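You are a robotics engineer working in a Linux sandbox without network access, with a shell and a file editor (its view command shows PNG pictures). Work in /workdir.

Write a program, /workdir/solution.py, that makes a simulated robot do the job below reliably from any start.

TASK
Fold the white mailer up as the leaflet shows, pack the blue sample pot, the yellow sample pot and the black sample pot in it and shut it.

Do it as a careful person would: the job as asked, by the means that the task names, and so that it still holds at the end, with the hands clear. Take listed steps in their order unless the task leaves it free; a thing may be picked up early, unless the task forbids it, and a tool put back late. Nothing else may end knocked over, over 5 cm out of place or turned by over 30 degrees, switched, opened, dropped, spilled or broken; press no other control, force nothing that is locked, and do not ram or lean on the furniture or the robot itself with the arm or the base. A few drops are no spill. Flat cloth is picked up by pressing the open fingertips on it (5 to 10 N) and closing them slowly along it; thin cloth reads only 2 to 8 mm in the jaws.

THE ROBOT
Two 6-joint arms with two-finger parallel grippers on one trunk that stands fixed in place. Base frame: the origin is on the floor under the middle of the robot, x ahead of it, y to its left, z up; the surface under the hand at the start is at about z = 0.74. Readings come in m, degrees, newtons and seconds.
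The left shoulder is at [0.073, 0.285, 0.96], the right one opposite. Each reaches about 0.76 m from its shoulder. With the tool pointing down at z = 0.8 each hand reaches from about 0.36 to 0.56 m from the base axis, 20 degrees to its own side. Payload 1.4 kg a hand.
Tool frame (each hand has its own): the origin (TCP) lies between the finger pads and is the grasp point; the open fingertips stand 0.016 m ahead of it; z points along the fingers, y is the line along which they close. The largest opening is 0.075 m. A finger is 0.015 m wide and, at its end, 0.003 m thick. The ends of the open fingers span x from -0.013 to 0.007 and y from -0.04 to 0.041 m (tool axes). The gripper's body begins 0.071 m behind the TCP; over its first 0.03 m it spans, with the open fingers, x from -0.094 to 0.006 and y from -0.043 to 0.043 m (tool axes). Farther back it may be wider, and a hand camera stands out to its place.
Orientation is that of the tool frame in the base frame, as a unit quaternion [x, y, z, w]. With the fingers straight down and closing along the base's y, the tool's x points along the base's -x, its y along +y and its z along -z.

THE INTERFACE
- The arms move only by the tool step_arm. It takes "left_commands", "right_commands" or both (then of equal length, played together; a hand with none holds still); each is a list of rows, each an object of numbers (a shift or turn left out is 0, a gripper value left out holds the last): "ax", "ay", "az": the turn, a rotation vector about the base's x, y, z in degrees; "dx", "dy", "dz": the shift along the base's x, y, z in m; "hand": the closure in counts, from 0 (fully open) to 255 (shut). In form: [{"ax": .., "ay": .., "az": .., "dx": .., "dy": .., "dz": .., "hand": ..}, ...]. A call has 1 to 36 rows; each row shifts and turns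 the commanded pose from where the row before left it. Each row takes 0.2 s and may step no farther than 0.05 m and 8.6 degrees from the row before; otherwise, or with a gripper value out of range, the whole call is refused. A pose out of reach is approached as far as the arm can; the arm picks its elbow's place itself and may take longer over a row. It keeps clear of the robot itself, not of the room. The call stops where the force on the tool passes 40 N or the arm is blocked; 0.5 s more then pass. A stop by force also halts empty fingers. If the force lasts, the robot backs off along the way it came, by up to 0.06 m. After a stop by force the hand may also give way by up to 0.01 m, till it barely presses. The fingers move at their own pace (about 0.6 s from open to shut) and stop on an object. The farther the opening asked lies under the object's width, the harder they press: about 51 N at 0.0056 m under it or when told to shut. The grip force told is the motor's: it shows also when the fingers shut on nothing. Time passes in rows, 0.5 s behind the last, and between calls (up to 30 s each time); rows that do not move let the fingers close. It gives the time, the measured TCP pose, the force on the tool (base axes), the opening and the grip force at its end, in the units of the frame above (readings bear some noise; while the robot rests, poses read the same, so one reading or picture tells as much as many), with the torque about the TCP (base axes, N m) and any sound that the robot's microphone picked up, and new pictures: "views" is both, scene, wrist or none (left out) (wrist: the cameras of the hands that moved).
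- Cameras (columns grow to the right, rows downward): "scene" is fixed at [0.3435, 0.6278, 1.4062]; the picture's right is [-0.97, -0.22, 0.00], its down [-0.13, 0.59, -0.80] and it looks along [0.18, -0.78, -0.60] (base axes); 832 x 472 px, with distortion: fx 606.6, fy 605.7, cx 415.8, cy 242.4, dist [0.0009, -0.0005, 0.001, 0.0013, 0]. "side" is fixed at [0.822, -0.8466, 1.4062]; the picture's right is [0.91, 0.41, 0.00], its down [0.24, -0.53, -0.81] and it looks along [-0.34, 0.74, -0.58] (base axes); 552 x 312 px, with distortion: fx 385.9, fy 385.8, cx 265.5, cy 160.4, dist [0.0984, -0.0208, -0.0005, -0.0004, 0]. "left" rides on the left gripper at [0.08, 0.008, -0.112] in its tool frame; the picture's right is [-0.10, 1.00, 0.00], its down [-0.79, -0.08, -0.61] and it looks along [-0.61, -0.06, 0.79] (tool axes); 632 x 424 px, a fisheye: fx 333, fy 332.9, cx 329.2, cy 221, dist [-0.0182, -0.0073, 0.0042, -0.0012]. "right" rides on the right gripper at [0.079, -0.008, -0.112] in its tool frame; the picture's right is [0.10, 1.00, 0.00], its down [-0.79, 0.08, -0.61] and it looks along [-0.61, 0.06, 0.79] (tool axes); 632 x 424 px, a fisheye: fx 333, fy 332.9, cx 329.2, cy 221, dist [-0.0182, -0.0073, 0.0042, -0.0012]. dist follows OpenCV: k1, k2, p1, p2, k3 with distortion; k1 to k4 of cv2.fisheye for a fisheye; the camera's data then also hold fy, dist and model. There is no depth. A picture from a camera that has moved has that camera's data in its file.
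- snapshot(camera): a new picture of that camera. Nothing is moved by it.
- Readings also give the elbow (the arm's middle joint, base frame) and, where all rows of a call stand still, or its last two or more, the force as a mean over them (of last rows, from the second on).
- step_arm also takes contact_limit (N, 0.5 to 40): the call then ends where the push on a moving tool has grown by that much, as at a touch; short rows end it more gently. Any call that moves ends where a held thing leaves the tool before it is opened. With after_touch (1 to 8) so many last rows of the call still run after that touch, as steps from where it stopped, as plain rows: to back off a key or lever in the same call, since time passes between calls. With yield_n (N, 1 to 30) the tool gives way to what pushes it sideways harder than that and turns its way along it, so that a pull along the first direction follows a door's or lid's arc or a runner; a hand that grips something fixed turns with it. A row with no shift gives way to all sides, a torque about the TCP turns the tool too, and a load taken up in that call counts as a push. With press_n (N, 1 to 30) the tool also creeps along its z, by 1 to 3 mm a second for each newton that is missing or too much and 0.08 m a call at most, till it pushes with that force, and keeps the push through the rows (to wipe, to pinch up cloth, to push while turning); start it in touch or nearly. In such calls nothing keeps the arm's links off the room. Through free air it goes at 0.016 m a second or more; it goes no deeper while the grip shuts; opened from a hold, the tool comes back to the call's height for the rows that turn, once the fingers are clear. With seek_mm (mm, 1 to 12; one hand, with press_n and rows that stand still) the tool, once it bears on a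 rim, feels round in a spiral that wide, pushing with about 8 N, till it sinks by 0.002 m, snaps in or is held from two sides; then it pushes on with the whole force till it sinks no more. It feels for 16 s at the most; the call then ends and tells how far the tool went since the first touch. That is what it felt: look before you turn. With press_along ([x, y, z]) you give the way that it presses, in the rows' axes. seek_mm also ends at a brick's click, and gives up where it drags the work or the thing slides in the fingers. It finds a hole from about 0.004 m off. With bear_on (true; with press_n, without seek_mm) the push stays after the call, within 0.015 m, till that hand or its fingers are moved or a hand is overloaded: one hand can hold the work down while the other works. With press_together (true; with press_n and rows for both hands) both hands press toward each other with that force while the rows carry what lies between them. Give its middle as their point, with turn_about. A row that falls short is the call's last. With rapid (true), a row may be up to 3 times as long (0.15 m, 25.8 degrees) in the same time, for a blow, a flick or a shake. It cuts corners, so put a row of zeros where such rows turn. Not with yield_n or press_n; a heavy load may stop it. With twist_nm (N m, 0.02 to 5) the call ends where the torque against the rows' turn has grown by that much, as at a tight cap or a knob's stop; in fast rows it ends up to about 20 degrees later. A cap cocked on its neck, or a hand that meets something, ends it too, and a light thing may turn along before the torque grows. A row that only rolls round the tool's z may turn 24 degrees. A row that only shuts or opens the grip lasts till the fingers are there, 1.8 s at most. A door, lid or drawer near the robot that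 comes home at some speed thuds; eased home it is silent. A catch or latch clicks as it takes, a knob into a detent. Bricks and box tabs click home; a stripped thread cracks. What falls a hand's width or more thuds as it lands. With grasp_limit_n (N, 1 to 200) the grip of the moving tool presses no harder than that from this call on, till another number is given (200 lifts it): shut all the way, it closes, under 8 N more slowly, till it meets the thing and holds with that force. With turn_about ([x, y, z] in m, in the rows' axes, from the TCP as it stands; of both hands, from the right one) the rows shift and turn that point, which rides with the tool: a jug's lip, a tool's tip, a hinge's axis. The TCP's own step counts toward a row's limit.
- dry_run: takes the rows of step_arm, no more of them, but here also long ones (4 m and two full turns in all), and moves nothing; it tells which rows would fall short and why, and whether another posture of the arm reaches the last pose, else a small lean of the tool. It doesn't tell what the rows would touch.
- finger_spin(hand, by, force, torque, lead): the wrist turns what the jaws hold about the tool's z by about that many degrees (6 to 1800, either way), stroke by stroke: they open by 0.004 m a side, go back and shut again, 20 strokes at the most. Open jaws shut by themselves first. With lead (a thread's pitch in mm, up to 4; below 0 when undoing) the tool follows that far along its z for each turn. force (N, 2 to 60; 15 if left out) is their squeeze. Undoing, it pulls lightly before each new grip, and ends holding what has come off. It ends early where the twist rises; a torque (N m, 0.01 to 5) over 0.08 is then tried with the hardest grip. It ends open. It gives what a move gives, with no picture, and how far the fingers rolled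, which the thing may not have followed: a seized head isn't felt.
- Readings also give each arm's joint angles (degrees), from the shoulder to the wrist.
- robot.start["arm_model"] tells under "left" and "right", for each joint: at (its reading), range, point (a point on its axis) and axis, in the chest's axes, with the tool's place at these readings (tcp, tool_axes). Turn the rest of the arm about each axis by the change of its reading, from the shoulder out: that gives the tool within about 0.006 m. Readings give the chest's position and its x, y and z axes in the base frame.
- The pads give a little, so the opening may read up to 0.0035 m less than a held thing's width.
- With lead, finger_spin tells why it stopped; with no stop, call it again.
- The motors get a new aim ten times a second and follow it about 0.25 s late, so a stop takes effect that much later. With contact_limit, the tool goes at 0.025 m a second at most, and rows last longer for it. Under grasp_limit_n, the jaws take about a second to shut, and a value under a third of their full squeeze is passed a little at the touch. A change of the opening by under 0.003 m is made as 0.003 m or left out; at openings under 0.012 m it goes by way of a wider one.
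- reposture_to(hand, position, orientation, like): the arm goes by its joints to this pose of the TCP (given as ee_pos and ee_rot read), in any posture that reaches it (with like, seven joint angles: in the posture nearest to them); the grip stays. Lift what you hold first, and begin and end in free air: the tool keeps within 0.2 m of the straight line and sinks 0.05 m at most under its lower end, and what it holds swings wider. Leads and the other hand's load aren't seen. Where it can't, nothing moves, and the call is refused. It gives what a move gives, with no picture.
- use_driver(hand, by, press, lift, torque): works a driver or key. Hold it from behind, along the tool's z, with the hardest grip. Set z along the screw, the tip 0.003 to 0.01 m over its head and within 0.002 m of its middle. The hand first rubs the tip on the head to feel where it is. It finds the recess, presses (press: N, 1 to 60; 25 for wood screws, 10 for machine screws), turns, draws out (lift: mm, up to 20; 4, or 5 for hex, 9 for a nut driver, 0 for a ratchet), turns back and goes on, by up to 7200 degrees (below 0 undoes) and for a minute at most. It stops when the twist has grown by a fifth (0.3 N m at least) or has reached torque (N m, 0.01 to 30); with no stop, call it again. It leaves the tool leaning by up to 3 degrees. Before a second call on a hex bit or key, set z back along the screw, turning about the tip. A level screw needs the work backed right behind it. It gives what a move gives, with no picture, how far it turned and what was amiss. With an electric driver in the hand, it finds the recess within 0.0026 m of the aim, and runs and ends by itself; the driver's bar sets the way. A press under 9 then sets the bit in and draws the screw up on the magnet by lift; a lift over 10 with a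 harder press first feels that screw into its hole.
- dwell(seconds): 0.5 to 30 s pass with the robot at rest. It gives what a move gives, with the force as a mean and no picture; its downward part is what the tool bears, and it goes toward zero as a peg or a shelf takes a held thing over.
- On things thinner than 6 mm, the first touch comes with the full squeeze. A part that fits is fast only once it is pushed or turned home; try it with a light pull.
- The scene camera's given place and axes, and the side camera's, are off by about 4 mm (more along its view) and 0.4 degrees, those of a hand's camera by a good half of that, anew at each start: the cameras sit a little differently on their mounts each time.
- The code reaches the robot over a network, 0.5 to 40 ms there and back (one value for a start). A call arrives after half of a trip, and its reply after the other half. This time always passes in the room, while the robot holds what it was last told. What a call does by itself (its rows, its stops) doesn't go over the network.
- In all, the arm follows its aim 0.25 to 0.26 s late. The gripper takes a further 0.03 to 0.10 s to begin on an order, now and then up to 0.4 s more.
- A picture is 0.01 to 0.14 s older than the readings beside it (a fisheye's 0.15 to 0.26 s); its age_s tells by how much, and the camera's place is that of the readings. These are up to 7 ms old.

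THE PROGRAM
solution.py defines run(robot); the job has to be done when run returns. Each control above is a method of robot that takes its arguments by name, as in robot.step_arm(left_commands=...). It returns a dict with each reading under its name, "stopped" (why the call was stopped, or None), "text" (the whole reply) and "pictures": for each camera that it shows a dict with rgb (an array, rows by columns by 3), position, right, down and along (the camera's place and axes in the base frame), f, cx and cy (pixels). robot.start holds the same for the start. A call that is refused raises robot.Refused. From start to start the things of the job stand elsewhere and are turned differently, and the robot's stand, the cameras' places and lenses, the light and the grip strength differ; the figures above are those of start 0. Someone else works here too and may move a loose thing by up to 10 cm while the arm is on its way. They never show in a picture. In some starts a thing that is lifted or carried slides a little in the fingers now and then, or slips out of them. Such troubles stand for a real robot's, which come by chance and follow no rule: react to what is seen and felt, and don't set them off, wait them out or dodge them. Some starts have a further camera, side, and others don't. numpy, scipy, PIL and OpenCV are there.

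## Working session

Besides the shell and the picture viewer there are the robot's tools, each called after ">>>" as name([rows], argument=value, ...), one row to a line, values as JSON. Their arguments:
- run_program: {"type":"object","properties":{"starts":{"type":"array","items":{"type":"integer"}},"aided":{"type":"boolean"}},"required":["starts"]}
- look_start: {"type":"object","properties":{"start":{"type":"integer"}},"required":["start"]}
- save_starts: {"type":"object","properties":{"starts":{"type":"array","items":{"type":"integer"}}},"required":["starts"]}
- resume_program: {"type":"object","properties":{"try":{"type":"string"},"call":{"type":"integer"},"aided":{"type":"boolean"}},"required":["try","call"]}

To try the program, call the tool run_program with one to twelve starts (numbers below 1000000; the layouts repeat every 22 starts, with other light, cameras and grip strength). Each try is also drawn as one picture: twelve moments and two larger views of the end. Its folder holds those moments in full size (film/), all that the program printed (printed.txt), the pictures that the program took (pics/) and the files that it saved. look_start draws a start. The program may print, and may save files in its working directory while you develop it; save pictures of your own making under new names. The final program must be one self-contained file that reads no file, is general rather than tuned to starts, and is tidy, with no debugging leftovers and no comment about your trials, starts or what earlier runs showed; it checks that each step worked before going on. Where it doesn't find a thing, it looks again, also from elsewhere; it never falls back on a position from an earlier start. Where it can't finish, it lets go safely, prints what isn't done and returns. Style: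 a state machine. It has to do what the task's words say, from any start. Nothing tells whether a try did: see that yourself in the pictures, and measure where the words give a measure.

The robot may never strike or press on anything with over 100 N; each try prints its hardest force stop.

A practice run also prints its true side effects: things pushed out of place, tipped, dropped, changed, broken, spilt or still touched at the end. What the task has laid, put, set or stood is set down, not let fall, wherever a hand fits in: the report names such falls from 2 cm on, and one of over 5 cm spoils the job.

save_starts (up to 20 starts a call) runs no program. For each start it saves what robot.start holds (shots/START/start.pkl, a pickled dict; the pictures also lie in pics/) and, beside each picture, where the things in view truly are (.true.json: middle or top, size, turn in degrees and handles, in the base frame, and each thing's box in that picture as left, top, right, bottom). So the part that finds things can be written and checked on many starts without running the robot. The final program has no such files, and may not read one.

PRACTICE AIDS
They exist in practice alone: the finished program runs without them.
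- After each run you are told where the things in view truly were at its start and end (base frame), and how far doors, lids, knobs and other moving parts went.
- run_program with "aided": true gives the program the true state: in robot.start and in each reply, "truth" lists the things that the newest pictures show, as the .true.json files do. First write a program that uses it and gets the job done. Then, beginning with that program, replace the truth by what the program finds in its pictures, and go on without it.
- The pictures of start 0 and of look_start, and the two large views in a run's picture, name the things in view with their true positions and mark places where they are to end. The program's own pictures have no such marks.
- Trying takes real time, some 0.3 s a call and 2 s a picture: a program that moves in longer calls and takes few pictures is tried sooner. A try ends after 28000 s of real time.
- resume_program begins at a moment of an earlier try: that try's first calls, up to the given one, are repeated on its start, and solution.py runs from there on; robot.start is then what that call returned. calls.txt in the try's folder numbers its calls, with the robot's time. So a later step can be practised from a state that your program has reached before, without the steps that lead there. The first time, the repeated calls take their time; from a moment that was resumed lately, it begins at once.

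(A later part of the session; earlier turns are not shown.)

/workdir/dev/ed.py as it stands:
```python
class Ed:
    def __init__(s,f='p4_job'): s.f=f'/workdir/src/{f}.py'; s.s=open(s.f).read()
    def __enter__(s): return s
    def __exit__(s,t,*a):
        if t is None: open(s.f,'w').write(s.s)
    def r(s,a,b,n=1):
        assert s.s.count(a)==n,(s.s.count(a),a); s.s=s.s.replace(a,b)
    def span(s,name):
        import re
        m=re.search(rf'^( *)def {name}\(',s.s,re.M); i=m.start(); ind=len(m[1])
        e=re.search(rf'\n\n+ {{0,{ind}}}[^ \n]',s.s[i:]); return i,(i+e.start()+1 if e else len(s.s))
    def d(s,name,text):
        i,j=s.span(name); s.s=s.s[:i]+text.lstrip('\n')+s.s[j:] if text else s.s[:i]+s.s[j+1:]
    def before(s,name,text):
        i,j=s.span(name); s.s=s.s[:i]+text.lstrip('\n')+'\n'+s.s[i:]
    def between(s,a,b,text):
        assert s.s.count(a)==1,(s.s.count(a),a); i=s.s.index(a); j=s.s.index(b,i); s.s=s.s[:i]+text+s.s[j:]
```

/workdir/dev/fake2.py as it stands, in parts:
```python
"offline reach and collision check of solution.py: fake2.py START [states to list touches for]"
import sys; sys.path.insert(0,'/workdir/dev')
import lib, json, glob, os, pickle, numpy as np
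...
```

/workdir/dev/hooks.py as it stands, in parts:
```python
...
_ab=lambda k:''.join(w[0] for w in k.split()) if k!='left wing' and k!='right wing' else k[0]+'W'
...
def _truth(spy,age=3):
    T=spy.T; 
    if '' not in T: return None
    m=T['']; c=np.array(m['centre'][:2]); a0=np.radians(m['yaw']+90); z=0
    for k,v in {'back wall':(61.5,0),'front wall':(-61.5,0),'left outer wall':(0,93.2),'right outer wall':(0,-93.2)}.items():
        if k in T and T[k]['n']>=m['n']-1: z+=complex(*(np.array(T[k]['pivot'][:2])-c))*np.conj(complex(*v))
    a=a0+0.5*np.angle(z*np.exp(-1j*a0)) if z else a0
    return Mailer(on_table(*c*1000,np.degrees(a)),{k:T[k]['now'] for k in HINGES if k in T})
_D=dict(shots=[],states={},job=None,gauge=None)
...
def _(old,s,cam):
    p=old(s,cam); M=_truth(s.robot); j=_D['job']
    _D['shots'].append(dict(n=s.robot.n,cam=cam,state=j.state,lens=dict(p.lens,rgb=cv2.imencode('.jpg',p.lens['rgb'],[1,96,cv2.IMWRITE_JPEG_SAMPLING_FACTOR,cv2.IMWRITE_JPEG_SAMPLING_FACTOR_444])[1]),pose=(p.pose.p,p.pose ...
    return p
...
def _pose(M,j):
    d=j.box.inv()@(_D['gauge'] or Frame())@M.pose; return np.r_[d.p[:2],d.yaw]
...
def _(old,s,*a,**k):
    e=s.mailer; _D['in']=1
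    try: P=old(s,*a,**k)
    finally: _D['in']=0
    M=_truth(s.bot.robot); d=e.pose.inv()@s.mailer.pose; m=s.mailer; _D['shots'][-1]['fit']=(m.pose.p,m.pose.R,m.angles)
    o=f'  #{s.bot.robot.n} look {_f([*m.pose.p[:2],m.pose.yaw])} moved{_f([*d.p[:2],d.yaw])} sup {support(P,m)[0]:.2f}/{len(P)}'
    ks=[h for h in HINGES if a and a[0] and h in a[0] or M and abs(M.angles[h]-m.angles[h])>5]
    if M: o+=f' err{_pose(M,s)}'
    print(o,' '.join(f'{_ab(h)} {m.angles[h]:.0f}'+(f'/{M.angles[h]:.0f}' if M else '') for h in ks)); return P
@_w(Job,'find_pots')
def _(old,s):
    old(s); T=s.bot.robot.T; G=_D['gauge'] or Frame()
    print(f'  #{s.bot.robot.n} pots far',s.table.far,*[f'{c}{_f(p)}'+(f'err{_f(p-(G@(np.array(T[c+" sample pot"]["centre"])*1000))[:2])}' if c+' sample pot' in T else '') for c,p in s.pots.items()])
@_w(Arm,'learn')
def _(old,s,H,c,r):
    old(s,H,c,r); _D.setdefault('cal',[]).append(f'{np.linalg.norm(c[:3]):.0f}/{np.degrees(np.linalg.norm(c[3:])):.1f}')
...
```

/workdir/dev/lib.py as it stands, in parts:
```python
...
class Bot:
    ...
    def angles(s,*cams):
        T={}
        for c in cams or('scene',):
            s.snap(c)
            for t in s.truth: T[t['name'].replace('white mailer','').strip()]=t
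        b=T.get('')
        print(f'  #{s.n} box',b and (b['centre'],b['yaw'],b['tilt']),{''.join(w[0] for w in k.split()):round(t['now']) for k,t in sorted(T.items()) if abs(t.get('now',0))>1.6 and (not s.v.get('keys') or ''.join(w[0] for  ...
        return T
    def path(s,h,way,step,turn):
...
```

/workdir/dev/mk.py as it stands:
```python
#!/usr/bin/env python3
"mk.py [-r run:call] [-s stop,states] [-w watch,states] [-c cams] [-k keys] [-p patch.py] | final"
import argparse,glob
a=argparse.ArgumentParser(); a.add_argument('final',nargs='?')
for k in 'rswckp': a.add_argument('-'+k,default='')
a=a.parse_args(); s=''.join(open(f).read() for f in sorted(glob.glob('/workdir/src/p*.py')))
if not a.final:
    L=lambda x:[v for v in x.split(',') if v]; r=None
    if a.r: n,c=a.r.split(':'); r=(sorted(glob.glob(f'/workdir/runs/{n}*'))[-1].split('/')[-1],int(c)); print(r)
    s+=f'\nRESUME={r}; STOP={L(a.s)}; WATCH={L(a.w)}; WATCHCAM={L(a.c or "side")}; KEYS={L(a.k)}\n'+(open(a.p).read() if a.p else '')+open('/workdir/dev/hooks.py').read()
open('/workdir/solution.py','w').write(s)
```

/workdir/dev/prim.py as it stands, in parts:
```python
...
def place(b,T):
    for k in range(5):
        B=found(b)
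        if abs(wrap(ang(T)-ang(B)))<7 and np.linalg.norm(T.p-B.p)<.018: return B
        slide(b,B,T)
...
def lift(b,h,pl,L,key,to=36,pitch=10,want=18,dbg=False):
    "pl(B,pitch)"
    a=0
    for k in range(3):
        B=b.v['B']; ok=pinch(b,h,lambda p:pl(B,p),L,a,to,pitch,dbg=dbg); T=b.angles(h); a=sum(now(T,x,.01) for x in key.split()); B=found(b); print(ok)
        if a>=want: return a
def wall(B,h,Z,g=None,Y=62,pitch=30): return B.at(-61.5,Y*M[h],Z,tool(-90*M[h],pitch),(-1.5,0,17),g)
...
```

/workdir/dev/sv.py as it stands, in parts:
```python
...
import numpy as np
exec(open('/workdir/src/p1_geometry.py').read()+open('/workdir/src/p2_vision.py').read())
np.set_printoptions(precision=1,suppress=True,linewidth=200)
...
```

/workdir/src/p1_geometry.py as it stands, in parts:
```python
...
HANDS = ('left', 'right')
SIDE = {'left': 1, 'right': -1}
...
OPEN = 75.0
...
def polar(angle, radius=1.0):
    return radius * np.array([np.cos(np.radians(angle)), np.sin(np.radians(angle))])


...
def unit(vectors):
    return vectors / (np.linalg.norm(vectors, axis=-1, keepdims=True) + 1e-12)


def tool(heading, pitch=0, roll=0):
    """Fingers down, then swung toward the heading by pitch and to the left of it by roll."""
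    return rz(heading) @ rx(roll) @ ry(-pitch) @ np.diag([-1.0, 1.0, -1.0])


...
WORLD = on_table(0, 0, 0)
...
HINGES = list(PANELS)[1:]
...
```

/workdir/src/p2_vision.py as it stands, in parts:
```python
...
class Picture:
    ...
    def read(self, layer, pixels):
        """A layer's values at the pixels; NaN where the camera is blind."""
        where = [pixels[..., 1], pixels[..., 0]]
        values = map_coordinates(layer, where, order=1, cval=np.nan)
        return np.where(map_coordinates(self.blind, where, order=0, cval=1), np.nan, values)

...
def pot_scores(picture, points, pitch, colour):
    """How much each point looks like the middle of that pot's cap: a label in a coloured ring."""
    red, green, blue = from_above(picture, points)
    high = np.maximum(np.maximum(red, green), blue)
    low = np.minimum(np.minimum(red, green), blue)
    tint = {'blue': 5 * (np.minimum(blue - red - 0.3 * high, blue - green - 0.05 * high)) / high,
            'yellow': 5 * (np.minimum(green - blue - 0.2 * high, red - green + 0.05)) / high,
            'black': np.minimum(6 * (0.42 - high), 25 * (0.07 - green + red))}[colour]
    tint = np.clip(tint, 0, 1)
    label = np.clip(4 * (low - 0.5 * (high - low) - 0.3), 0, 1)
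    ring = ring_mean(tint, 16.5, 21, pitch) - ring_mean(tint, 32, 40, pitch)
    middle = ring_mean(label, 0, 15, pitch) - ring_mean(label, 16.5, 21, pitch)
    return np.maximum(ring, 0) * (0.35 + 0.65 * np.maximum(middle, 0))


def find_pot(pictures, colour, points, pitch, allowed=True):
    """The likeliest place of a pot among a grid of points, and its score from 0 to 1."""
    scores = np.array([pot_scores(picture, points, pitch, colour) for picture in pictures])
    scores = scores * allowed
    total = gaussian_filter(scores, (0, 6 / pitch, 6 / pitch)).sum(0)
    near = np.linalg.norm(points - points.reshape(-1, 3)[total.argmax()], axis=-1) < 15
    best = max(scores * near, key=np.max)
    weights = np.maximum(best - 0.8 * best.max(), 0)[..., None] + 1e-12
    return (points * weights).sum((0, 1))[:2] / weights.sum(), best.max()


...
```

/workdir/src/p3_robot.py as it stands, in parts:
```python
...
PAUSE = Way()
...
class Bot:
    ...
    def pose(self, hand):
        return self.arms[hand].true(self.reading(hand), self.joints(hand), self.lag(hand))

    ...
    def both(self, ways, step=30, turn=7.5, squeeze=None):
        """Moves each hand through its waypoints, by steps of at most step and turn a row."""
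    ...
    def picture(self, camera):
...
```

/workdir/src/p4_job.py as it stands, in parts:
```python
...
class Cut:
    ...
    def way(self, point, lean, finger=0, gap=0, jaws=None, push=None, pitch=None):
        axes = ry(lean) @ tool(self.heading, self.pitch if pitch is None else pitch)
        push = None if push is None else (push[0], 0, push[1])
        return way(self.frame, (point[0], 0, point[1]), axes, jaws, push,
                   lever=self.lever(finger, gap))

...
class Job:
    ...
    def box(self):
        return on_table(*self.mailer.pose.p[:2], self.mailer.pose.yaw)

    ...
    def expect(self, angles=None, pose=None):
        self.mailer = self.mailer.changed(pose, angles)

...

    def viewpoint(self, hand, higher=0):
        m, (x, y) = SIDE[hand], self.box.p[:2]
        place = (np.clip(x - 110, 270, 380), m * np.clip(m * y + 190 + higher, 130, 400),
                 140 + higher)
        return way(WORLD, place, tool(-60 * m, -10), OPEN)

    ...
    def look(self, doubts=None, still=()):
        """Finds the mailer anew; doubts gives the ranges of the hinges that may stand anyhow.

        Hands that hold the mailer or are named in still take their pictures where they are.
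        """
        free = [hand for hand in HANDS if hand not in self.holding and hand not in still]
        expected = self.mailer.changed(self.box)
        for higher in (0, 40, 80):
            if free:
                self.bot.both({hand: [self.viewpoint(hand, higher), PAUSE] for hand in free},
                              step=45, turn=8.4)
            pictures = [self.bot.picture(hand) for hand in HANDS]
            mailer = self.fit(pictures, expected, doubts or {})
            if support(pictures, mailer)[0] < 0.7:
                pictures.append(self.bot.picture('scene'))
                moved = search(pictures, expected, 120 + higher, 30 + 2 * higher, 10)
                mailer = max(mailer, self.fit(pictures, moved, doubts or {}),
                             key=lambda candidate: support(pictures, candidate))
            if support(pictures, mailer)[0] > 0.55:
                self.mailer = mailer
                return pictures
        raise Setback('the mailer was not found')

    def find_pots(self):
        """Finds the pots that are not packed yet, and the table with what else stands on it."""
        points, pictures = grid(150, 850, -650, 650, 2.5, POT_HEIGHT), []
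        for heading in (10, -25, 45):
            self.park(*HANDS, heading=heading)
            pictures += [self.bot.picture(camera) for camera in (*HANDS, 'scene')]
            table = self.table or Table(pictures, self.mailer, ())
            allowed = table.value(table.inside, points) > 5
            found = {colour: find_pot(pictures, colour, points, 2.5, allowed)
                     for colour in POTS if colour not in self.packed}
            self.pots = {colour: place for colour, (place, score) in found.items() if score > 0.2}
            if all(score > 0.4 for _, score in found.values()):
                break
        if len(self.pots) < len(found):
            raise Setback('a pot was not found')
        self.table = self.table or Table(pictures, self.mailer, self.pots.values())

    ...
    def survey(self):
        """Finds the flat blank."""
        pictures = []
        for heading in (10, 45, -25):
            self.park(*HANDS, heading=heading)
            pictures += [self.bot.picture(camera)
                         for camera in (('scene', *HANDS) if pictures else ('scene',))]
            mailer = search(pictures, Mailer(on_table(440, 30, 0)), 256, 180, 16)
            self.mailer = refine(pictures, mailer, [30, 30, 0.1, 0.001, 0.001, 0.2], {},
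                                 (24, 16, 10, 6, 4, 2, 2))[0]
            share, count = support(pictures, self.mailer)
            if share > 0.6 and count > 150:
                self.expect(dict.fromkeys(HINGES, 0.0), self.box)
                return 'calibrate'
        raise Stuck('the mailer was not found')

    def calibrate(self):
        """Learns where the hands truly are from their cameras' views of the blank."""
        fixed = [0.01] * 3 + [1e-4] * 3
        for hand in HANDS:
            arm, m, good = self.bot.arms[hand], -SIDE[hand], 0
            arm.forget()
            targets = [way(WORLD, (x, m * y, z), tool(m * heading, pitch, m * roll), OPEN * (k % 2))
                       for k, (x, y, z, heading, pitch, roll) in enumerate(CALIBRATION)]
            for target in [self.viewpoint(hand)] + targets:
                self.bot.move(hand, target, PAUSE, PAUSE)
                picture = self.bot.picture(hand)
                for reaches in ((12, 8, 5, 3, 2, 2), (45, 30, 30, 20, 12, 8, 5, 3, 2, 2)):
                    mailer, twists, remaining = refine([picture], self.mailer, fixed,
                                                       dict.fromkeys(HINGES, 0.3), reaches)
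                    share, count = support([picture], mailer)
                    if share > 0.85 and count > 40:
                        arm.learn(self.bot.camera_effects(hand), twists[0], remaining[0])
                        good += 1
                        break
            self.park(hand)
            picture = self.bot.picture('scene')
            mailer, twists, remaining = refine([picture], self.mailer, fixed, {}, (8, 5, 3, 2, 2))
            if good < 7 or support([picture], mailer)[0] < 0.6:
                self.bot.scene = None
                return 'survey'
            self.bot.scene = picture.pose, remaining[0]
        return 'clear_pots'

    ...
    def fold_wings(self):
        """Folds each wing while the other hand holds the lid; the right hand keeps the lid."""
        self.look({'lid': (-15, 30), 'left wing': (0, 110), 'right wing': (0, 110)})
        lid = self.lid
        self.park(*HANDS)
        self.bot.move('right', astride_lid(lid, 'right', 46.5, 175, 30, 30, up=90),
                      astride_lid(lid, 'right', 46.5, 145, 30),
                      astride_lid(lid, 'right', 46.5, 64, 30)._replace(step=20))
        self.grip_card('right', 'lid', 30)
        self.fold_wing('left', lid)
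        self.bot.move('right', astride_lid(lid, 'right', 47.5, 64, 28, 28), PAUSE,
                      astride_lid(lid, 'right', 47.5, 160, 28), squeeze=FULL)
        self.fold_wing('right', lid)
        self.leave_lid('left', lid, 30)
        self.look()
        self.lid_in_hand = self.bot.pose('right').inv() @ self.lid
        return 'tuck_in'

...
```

```bash
cd /workdir; cat > /tmp/e.py <<'E'
import sys; sys.path.insert(0,'/workdir/dev')
from ed import Ed
with Ed() as e:
    e.d('viewpoint','''
    def viewpoint(self, hand, place, higher=0):
        """A pose from which the hand's camera sees that place past the fingers."""
        heading = -60 * SIDE[hand]
        x, y = place[:2] - polar(heading, 170 + higher)
        return way(WORLD, (np.clip(x, 260, 430), y, 190 + higher), tool(heading, 28), OPEN)
''')
    e.r('self.viewpoint(hand, higher), PAUSE] for hand in free},\n                              step=45, turn=8.4)','self.viewpoint(hand, self.box.p, higher), PAUSE]\n                               for hand in free}, step=45, turn=8.4)')
    e.r('''for target in [self.viewpoint(hand)] + targets:''','''views = [self.viewpoint(hand, np.array([390, 90 * m * k])) for k in (-1, 0, 1)]
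            for target in views + targets:''')
    e.d('park','''
    def park(self, *hands):
        self.bot.both({hand: [way(WORLD, (330, 360 * SIDE[hand], 160), tool(0, 15), OPEN)]
                       for hand in hands}, step=45, turn=8.4)
''')
    e.before('viewpoint','''
    def overlook(self, k):
        """Takes both hands to the k-th of three poses that show their sides of the table."""
        y, heading = ((330, 5), (250, -15), (380, 20))[k]
        self.bot.both({hand: [way(WORLD, (410, m * y, 190), tool(m * heading, 28), OPEN), PAUSE]
                       for hand, m in SIDE.items()}, step=45, turn=8.4)
''')
    e.r('''        for heading in (10, -25, 45):
            self.park(*HANDS, heading=heading)
''','''        for k in range(3):
            self.overlook(k)
''')
    e.r('''        pictures = []
        for heading in (10, 45, -25):
            self.park(*HANDS, heading=heading)
            pictures += [self.bot.picture(camera)
                         for camera in (('scene', *HANDS) if pictures else ('scene',))]
''','''        self.park(*HANDS)
        pictures = [self.bot.picture('scene')]
        for k in range(4):
            if k:
                self.overlook(k - 1)
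                pictures += [self.bot.picture(camera) for camera in ('scene', *HANDS)]
''')
with Ed('p2_vision') as e:
    e.r('''    return np.maximum(ring, 0) * (0.35 + 0.65 * np.maximum(middle, 0))''','''    steep = np.clip((unit(picture.pose.p - points)[..., 2] - 0.35) / 0.25, 0, 1)
    return steep * np.maximum(ring, 0) * (0.35 + 0.65 * np.maximum(middle, 0))''')
    e.r("total = gaussian_filter(scores, (0, 6 / pitch, 6 / pitch)).sum(0)","total = gaussian_filter(scores ** 2, (0, 6 / pitch, 6 / pitch)).sum(0)")
s=open('/workdir/dev/hooks.py').read()
s=s.replace("""for h in ks)); return P
""","""for h in ks))
    if M and ORACLE:
        bad={h:M.angles[h] for h in HINGES if abs(M.angles[h]-m.angles[h])>(5 if a and a[0] and h in a[0] else 12) and s.bot.robot.T.get(h,{'n':-9})['n']>=s.bot.robot.n-2}
        er=_pose(M,s); far=np.hypot(*er[:2])>5 or abs(er[2])>2.5
        if bad or far: print('  ORACLE',[_ab(h) for h in bad],'pose'*int(far)); s.expect(bad,_D['gauge']@M.pose if far else None)
    return P
""")
s=s.replace("""    try: P=old(s,*a,**k)
""","""    try: P=old(s,*a,**k)
    except Setback as x:
        if not ORACLE or 'not found' not in str(x): raise
        print('  ORACLE not found'); P=_D['pics'][-3:]
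""")
s=s.replace("M=_truth(s.robot); j=_D['job']\n","M=_truth(s.robot); j=_D['job']; _D['pics']=_D.get('pics',[])[-2:]+[p]\n")
s=s.replace("_D['shots'][-1]['fit']=(m.pose.p,m.pose.R,m.angles)","_D['shots'][-1].update(fit=(m.pose.p,m.pose.R,m.angles),doubts=a[0] if a else None,gauge=_D['gauge'] and (_D['gauge'].p,_D['gauge'].R))")
open('/workdir/dev/hooks.py','w').write(s)
s=open('/workdir/dev/mk.py').read()
s=s.replace("a=a.parse_args()","a.add_argument('-o',action='store_true'); a=a.parse_args()").replace("RESUME={r};","RESUME={r}; ORACLE={a.o};")
open('/workdir/dev/mk.py','w').write(s)
E
python3 /tmp/e.py; python3 dev/mk.py -o -w tuck_in,shut_lid -k l,tf,lW,rW; python3 dev/fake2.py 4; python3 dev/fake2.py 1; tail -1 /tmp/fake/log.txt
```

```text
DONE #423 t=643 real=21 end 
DONE #423 t=645 real=21 end 
#423 t=645 real=21 end
```

>>> run_program(starts=[1,4,6,9], aided=true)

```text
start 1: the program ran to its end; ended at 789 s after 445 calls; force stops 1, the hardest at 40 N; side effects: none; picture: runs/081_start1/film.png
truly, at the start (base frame, m): white mailer middle [0.452, 0.123, 0.741], turned -71.0 degrees; blue sample pot middle [0.558, 0.372, 0.752], turned -11.0 degrees; white mailer inside top [0.456, 0.125, 0.743], turned -71.0 degrees; yellow sample pot middle [0.564, -0.135, 0.752], turned 113.0 degrees; black sample pot middle [0.472, -0.194, 0.752], turned -176.0 degrees; white mailer left front ear middle [0.326, 0.203, 0.741], turned to -0.0 degrees (shut 90.0, open 0.0); white mailer left wall top middle [0.399, 0.274, 0.741], turned to 0.0 degrees (shut 90.0, open 0.0); white mailer left outer wall middle [0.41, 0.241, 0.741], turned to 0.0 degrees (shut 90.0, open 0.0); white mailer left inner wall middle [0.387, 0.306, 0.741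], turned to 0.0 degrees (shut 90.0, open 0.0); white mailer front wall middle [0.365, 0.092, 0.741], turned to 0.0 degrees (shut 90.0, open 0.0); white mailer left back ear middle [0.499, 0.264, 0.741], turned to 0.0 degrees (shut 90.0, open 0.0); white mailer back wall middle [0.54, 0.154, 0.741], turned to -0.0 degrees (shut 90.0, open 0.0); white mailer right front ear middle [0.405, -0.018, 0.741], turned to -0.0 degrees (shut 90.0, open 0.0); white mailer left lid wing middle [0.592, 0.284, 0.741], turned to 0.0 degrees (shut 90.0, open 0.0); white mailer right outer wall middle [0.494, 0.005, 0.741], turned to 0.0 degrees (shut 90.0, open 0.0); white mailer lid middle [0.626, 0.185, 0.741], turned to -0.0 degrees (shut 90.0, open 0.0)
truly, at the end (base frame, m): white mailer middle [0.385, 0.021, 0.741], turned -89.0 degrees; blue sample pot middle [0.558, 0.372, 0.752], turned -11.0 degrees; white mailer inside top [0.389, 0.021, 0.743], turned -89.0 degrees; yellow sample pot middle [0.529, -0.421, 0.752], turned 80.0 degrees; black sample pot middle [0.455, -0.461, 0.752], turned 147.0 degrees; white mailer left lid wing middle [0.446, 0.127, 0.865], turned to 1.0 degrees (shut 90.0, open 0.0); white mailer left wall top middle [0.384, 0.111, 0.806], turned to 69.7 degrees (shut 90.0, open 0.0); white mailer left front ear middle [0.349, 0.11, 0.773], turned to 89.6 degrees (shut 90.0, open 0.0); white mailer left outer wall middle [0.383, 0.114, 0.773], turned to 89.8 degrees (shut 90.0, open 0.0); white mailer left inner wall middle [0.384, 0.106, 0.776], turned to 107.8 degrees (shut 90.0, open 0.0); white mailer right lid wing middle [0.449, -0.084, 0.865], turned to 1.1 degrees (shut 90.0, open 0.0); white mailer left back ear middle [0.418, 0.111,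 0.772], turned to 89.6 degrees (shut 90.0, open 0.0); white mailer right wall top middle [0.386, -0.069, 0.805], turned to 79.9 degrees (shut 90.0, open 0.0); white mailer right front ear middle [0.351, -0.07, 0.773], turned to 89.5 degrees (shut 90.0, open 0.0); white mailer right outer wall middle [0.386, -0.073, 0.773], turned to 89.6 degrees (shut 90.0, open 0.0); white mailer right inner wall middle [0.386, -0.066, 0.775], turned to 99.3 degrees (shut 90.0, open 0.0)
truly, parts that move: white mailer left front ear turns from 90 (shut) to 0 (open) degrees: -0 at the start, -17.6 to 151.2 on the way, 89.6 at the end; white mailer left wall top turns from 90 (shut) to 0 (open) degrees: 0 at the start, -0.1 to 98 on the way, 69.7 at the end; white mailer left outer wall turns from 90 (shut) to 0 (open) degrees: 0 at the start, -0.1 to 90.4 on the way, 89.8 at the end; white mailer left inner wall turns from 90 (shut) to 0 (open) degrees: 0 at the start, -0.1 to 108.8 on the way, 107.8 at the end; white mailer front wall turns from 90 (shut) to 0 (open) degrees: 0 at the start, -0.1 to 144.3 on the way, 88 at the end; white mailer left back ear turns from 90 (shut) to 0 (open) degrees: 0 at the start, 0 to 153.3 on the way, 89.6 at the end; white mailer back wall turns from 90 (shut) to 0 (open) degrees: -0 at the start, -0.3 to 89.7 on the way, 89.4 at the end; white mailer right front ear turns from 90 (shut) to 0 (open) degrees: -0 at the start, -17.6 to 146.6 on the way, 89.5 at the end
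   #445 r(-67 -376 155) e(-8 -1 -5) F(-2 1 -1) w74.8 #445 t=789 real=1059 end

start 4: the program ran to its end; ended at 984 s after 602 calls; force stops 0; side effects: none; picture: runs/081_start4/film.png
truly, at the start (base frame, m): white mailer middle [0.427, -0.021, 0.741], turned -105.0 degrees; blue sample pot middle [0.575, 0.373, 0.752], turned 164.0 degrees; white mailer inside top [0.431, -0.022, 0.743], turned -105.0 degrees; yellow sample pot middle [0.455, -0.353, 0.752], turned 140.0 degrees; black sample pot middle [0.515, -0.263, 0.752], turned 137.0 degrees; white mailer right inner wall middle [0.377, -0.209, 0.741], turned to 0.0 degrees (shut 90.0, open 0.0); white mailer right wall top middle [0.386, -0.176, 0.741], turned to 0.0 degrees (shut 90.0, open 0.0); white mailer left front ear middle [0.369, 0.116, 0.741], turned to -0.0 degrees (shut 90.0, open 0.0); white mailer right outer wall middle [0.395, -0.142, 0.741], turned to 0.0 degrees (shut 90.0, open 0.0); white mailer right front ear middle [0.308, -0.111, 0.741], turned to -0.0 degrees (shut 90.0, open 0.0); white mailer front wall middle [0.338, 0.003, 0.741], turned to 0.0 degrees (shut 90.0, open 0.0); white mailer right back ear middle [0.486, -0.158, 0.741], turned to 0.0 degrees (shut 90.0, open 0.0); white mailer left outer wall middle [0.459, 0.1, 0.741], turned to 0.0 degrees (shut 90.0, open 0.0); white mailer left wall top middle [0.468, 0.133, 0.741], turned to 0.0 degrees (shut 90.0, open 0.0); white mailer left inner wall middle [0.477, 0.166, 0.741], turned to 0.0 degrees (shut 90.0, open 0.0); white mailer back wall middle [0.517, -0.045, 0.741], turned to -0.0 degrees (shut 90.0, open 0.0)
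truly, at the end (base frame, m): white mailer middle [0.431, -0.053, 0.741], turned -87.0 degrees; blue sample pot middle [0.432, -0.023, 0.755], turned 160.0 degrees; white mailer inside top [0.435, -0.053, 0.743], turned -87.0 degrees; yellow sample pot middle [0.429, -0.082, 0.755], turned 151.0 degrees; black sample pot middle [0.393, -0.058, 0.755], turned 138.0 degrees; white mailer right wall top middle [0.436, -0.144, 0.805], turned to 85.9 degrees (shut 90.0, open 0.0); white mailer right lid wing middle [0.438, -0.13, 0.834], turned to 103.3 degrees (shut 90.0, open 0.0); white mailer right outer wall middle [0.437, -0.147, 0.773], turned to 89.6 degrees (shut 90.0, open 0.0); white mailer right inner wall middle [0.436, -0.14, 0.774], turned to 93.4 degrees (shut 90.0, open 0.0); white mailer tuck flap middle [0.39, -0.056, 0.911], turned to 7.5 degrees (shut 90.0, open 0.0); white mailer front wall middle [0.37, -0.057, 0.773], turned to 90.3 degrees (shut 90.0, open 0.0); white mailer lid middle [0.451, -0.052, 0.849], turned to 41.2 degrees (shut 90.0, open 0.0); white mailer left wall top middle [0.426, 0.037, 0.805], turned to 80.5 degrees (shut 90.0, open 0.0); white mailer left lid wing middle [0.429, 0.023, 0.834], turned to 103.1 degrees (shut 90.0, open 0.0); white mailer left outer wall middle [0.426, 0.04, 0.773], turned to 89.6 degrees (shut 90.0, open 0.0); white mailer left inner wall middle [0.426, 0.033, 0.775], turned to 98.8 degrees (shut 90.0, open 0.0)
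truly, parts that move: white mailer right inner wall turns from 90 (shut) to 0 (open) degrees: 0 at the start, -0.1 to 109 on the way, 93.4 at the end; white mailer right wall top turns from 90 (shut) to 0 (open) degrees: 0 at the start, -0.1 to 98.1 on the way, 85.9 at the end; white mailer left front ear turns from 90 (shut) to 0 (open) degrees: -0 at the start, -26 to 151.1 on the way, 89.6 at the end; white mailer right outer wall turns from 90 (shut) to 0 (open) degrees: 0 at the start, -0.2 to 90.4 on the way, 89.6 at the end; white mailer right front ear turns from 90 (shut) to 0 (open) degrees: -0 at the start, -26 to 148.2 on the way, 89.5 at the end; white mailer front wall turns from 90 (shut) to 0 (open) degrees: 0 at the start, 0 to 147.4 on the way, 90.3 at the end; white mailer right back ear turns from 90 (shut) to 0 (open) degrees: 0 at the start, 0 to 153.1 on the way, 89.5 at the end; white mailer left outer wall turns from 90 (shut) to 0 (open) degrees: 0 at the start, 0 to 90.4 on the way, 89.6 at the end
   #602 r(-121 -312 163) e(-2 -0 3) F(-0 -0 2) w75.1 #602 t=984 real=1426 end

start 6: the program ran to its end; ended at 625 s after 373 calls; force stops 0; side effects: none; picture: runs/081_start6/film.png
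truly, at the start (base frame, m): white mailer middle [0.449, -0.068, 0.741], turned -14.0 degrees; blue sample pot middle [0.325, 0.289, 0.752], turned 78.0 degrees; white mailer inside top [0.45, -0.064, 0.743], turned -14.0 degrees; yellow sample pot middle [0.414, -0.277, 0.752], turned 77.0 degrees; black sample pot middle [0.347, -0.359, 0.752], turned -148.0 degrees; white mailer left inner wall middle [0.261, -0.02, 0.741], turned to 0.0 degrees (shut 90.0, open 0.0); white mailer left back ear middle [0.358, 0.05, 0.741], turned to 0.0 degrees (shut 90.0, open 0.0); white mailer left wall top middle [0.294, -0.029, 0.741], turned to 0.0 degrees (shut 90.0, open 0.0); white mailer left front ear middle [0.313, -0.128, 0.741], turned to -0.0 degrees (shut 90.0, open 0.0); white mailer left outer wall middle [0.328, -0.037, 0.741], turned to 0.0 degrees (shut 90.0, open 0.0); white mailer front wall middle [0.427, -0.158, 0.741], turned to 0.0 degrees (shut 90.0, open 0.0); white mailer left lid wing middle [0.392, 0.138, 0.741], turned to 0.0 degrees (shut 90.0, open 0.0); white mailer back wall middle [0.472, 0.023, 0.741], turned to -0.0 degrees (shut 90.0, open 0.0); white mailer right front ear middle [0.541, -0.185, 0.741], turned to -0.0 degrees (shut 90.0, open 0.0); white mailer lid middle [0.494, 0.111, 0.741], turned to -0.0 degrees (shut 90.0, open 0.0); white mailer right outer wall middle [0.57, -0.098, 0.741], turned to 0.0 degrees (shut 90.0, open 0.0)
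truly, at the end (base frame, m): white mailer middle [0.349, 0.01, 0.741], turned -91.0 degrees; blue sample pot middle [0.529, 0.422, 0.752], turned 94.0 degrees; white mailer inside top [0.353, 0.01, 0.743], turned -91.0 degrees; yellow sample pot middle [0.527, -0.419, 0.752], turned 60.0 degrees; black sample pot middle [0.529, -0.504, 0.752], turned -158.0 degrees; white mailer left inner wall middle [0.352, 0.165, 0.819], turned to 1.2 degrees (shut 90.0, open 0.0); white mailer left wall top middle [0.352, 0.151, 0.788], turned to 21.2 degrees (shut 90.0, open 0.0); white mailer right inner wall middle [0.345, -0.133, 0.801], turned to 48.3 degrees (shut 90.0, open 0.0); white mailer right wall top middle [0.345, -0.143, 0.769], turned to 40.4 degrees (shut 90.0, open 0.0); white mailer left outer wall middle [0.351, 0.127, 0.763], turned to 43.1 degrees (shut 90.0, open 0.0); white mailer left front ear middle [0.313, 0.103, 0.775], turned to 86.3 degrees (shut 90.0, open 0.0); white mailer right outer wall middle [0.346, -0.112, 0.754], turned to 22.4 degrees (shut 90.0, open 0.0); white mailer left back ear middle [0.416, 0.098, 0.782], turned to 90.3 degrees (shut 90.0, open 0.0); white mailer right front ear middle [0.309, -0.08, 0.775], turned to 88.7 degrees (shut 90.0, open 0.0); white mailer right back ear middle [0.412, -0.081, 0.782], turned to 90.6 degrees (shut 90.0, open 0.0); white mailer left lid wing middle [0.504, 0.112, 0.825], turned to 1.0 degrees (shut 90.0, open 0.0)
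truly, parts that move: white mailer left inner wall turns from 90 (shut) to 0 (open) degrees: 0 at the start, 0 to 13 on the way, 1.2 at the end; white mailer left back ear turns from 90 (shut) to 0 (open) degrees: 0 at the start, 0 to 153.6 on the way, 90.3 at the end; white mailer left wall top turns from 90 (shut) to 0 (open) degrees: 0 at the start, 0 to 49 on the way, 21.2 at the end; white mailer left front ear turns from 90 (shut) to 0 (open) degrees: -0 at the start, -25.7 to 147.6 on the way, 86.3 at the end; white mailer left outer wall turns from 90 (shut) to 0 (open) degrees: 0 at the start, 0 to 90.4 on the way, 43.1 at the end; white mailer front wall turns from 90 (shut) to 0 (open) degrees: 0 at the start, 0 to 147.3 on the way, 83.6 at the end; white mailer left lid wing turns from 90 (shut) to 0 (open) degrees: 0 at the start, 0 to 1.2 on the way, 1 at the end; white mailer back wall turns from 90 (shut) to 0 (open) degrees: -0 at the start, -0.3 to 90 on the way, 42.2 at the end
   #373 r(-15 -372 158) e(-2 -2 -2) F(-5 1 -2) w74.9 #373 t=625 real=864 end

start 9: the program ran to its end; ended at 249 s after 193 calls; force stops 0; side effects: none; picture: runs/081_start9/film.png
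truly, at the start (base frame, m): white mailer middle [0.367, -0.077, 0.741], turned -57.0 degrees; blue sample pot middle [0.37, 0.309, 0.752], turned -81.0 degrees; white mailer inside top [0.37, -0.074, 0.743], turned -57.0 degrees; yellow sample pot middle [0.583, -0.261, 0.752], turned -25.0 degrees; black sample pot middle [0.548, -0.378, 0.752], turned 2.0 degrees; white mailer left wall top middle [0.279, 0.057, 0.741], turned to 0.0 degrees (shut 90.0, open 0.0); white mailer left outer wall middle [0.298, 0.028, 0.741], turned to 0.0 degrees (shut 90.0, open 0.0); white mailer left back ear middle [0.379, 0.072, 0.741], turned to 0.0 degrees (shut 90.0, open 0.0); white mailer left inner wall middle [0.26, 0.086, 0.741], turned to 0.0 degrees (shut 90.0, open 0.0); white mailer left front ear middle [0.226, -0.029, 0.741], turned to -0.0 degrees (shut 90.0, open 0.0); white mailer right front ear middle [0.355, -0.225, 0.741], turned to -0.0 degrees (shut 90.0, open 0.0); white mailer left lid wing middle [0.464, 0.113, 0.741], turned to 0.0 degrees (shut 90.0, open 0.0); white mailer back wall middle [0.445, -0.025, 0.741], turned to -0.0 degrees (shut 90.0, open 0.0); white mailer front wall middle [0.29, -0.128, 0.741], turned to 0.0 degrees (shut 90.0, open 0.0); white mailer right outer wall middle [0.436, -0.181, 0.741], turned to 0.0 degrees (shut 90.0, open 0.0); white mailer lid middle [0.521, 0.025, 0.741], turned to -0.0 degrees (shut 90.0, open 0.0)
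truly, at the end (base frame, m): white mailer middle [0.364, -0.074, 0.742], turned -58.0 degrees; blue sample pot middle [0.527, 0.415, 0.752], turned -70.0 degrees; white mailer inside top [0.368, -0.072, 0.743], turned -58.0 degrees; yellow sample pot middle [0.583, -0.261, 0.752], turned -25.0 degrees; black sample pot middle [0.548, -0.378, 0.752], turned 2.0 degrees; white mailer right front ear middle [0.35, -0.223, 0.742], turned to -0.0 degrees (shut 90.0, open 0.0); white mailer right inner wall middle [0.469, -0.238, 0.742], turned to 0.0 degrees (shut 90.0, open 0.0); white mailer right wall top middle [0.45, -0.209, 0.742], turned to 0.0 degrees (shut 90.0, open 0.0); white mailer right outer wall middle [0.431, -0.18, 0.742], turned to -0.0 degrees (shut 90.0, open 0.0); white mailer front wall middle [0.286, -0.124, 0.742], turned to 0.0 degrees (shut 90.0, open 0.0); white mailer left inner wall middle [0.26, 0.089, 0.742], turned to -0.0 degrees (shut 90.0, open 0.0); white mailer left lid wing middle [0.464, 0.114, 0.742], turned to 0.0 degrees (shut 90.0, open 0.0); white mailer left back ear middle [0.379, 0.074, 0.742], turned to 0.0 degrees (shut 90.0, open 0.0); white mailer left wall top middle [0.278, 0.06, 0.742], turned to 0.0 degrees (shut 90.0, open 0.0); white mailer right back ear middle [0.505, -0.124, 0.742], turned to 0.0 degrees (shut 90.0, open 0.0); white mailer left outer wall middle [0.297, 0.031, 0.742], turned to 0.0 degrees (shut 90.0, open 0.0)
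truly, parts that move: white mailer left wall top turns from 90 (shut) to 0 (open) degrees: 0 at the start, 0 to 0 on the way, 0 at the end; white mailer left outer wall turns from 90 (shut) to 0 (open) degrees: 0 at the start, 0 to 0 on the way, 0 at the end; white mailer left back ear turns from 90 (shut) to 0 (open) degrees: 0 at the start, 0 to 0 on the way, 0 at the end; white mailer left inner wall turns from 90 (shut) to 0 (open) degrees: 0 at the start, 0 to 0 on the way, -0 at the end; white mailer left front ear turns from 90 (shut) to 0 (open) degrees: -0 at the start, -0 to -0 on the way, 0 at the end; white mailer right front ear turns from 90 (shut) to 0 (open) degrees: -0 at the start, -0 to -0 on the way, -0 at the end; white mailer left lid wing turns from 90 (shut) to 0 (open) degrees: 0 at the start, 0 to 0 on the way, 0 at the end; white mailer back wall turns from 90 (shut) to 0 (open) degrees: -0 at the start, -0 to -0 on the way, 0 at the end
   #193 r(-214 -209 160) e(-23 11 1) F(-1 -0 2) w74.9 #193 t=248 real=246 end
```

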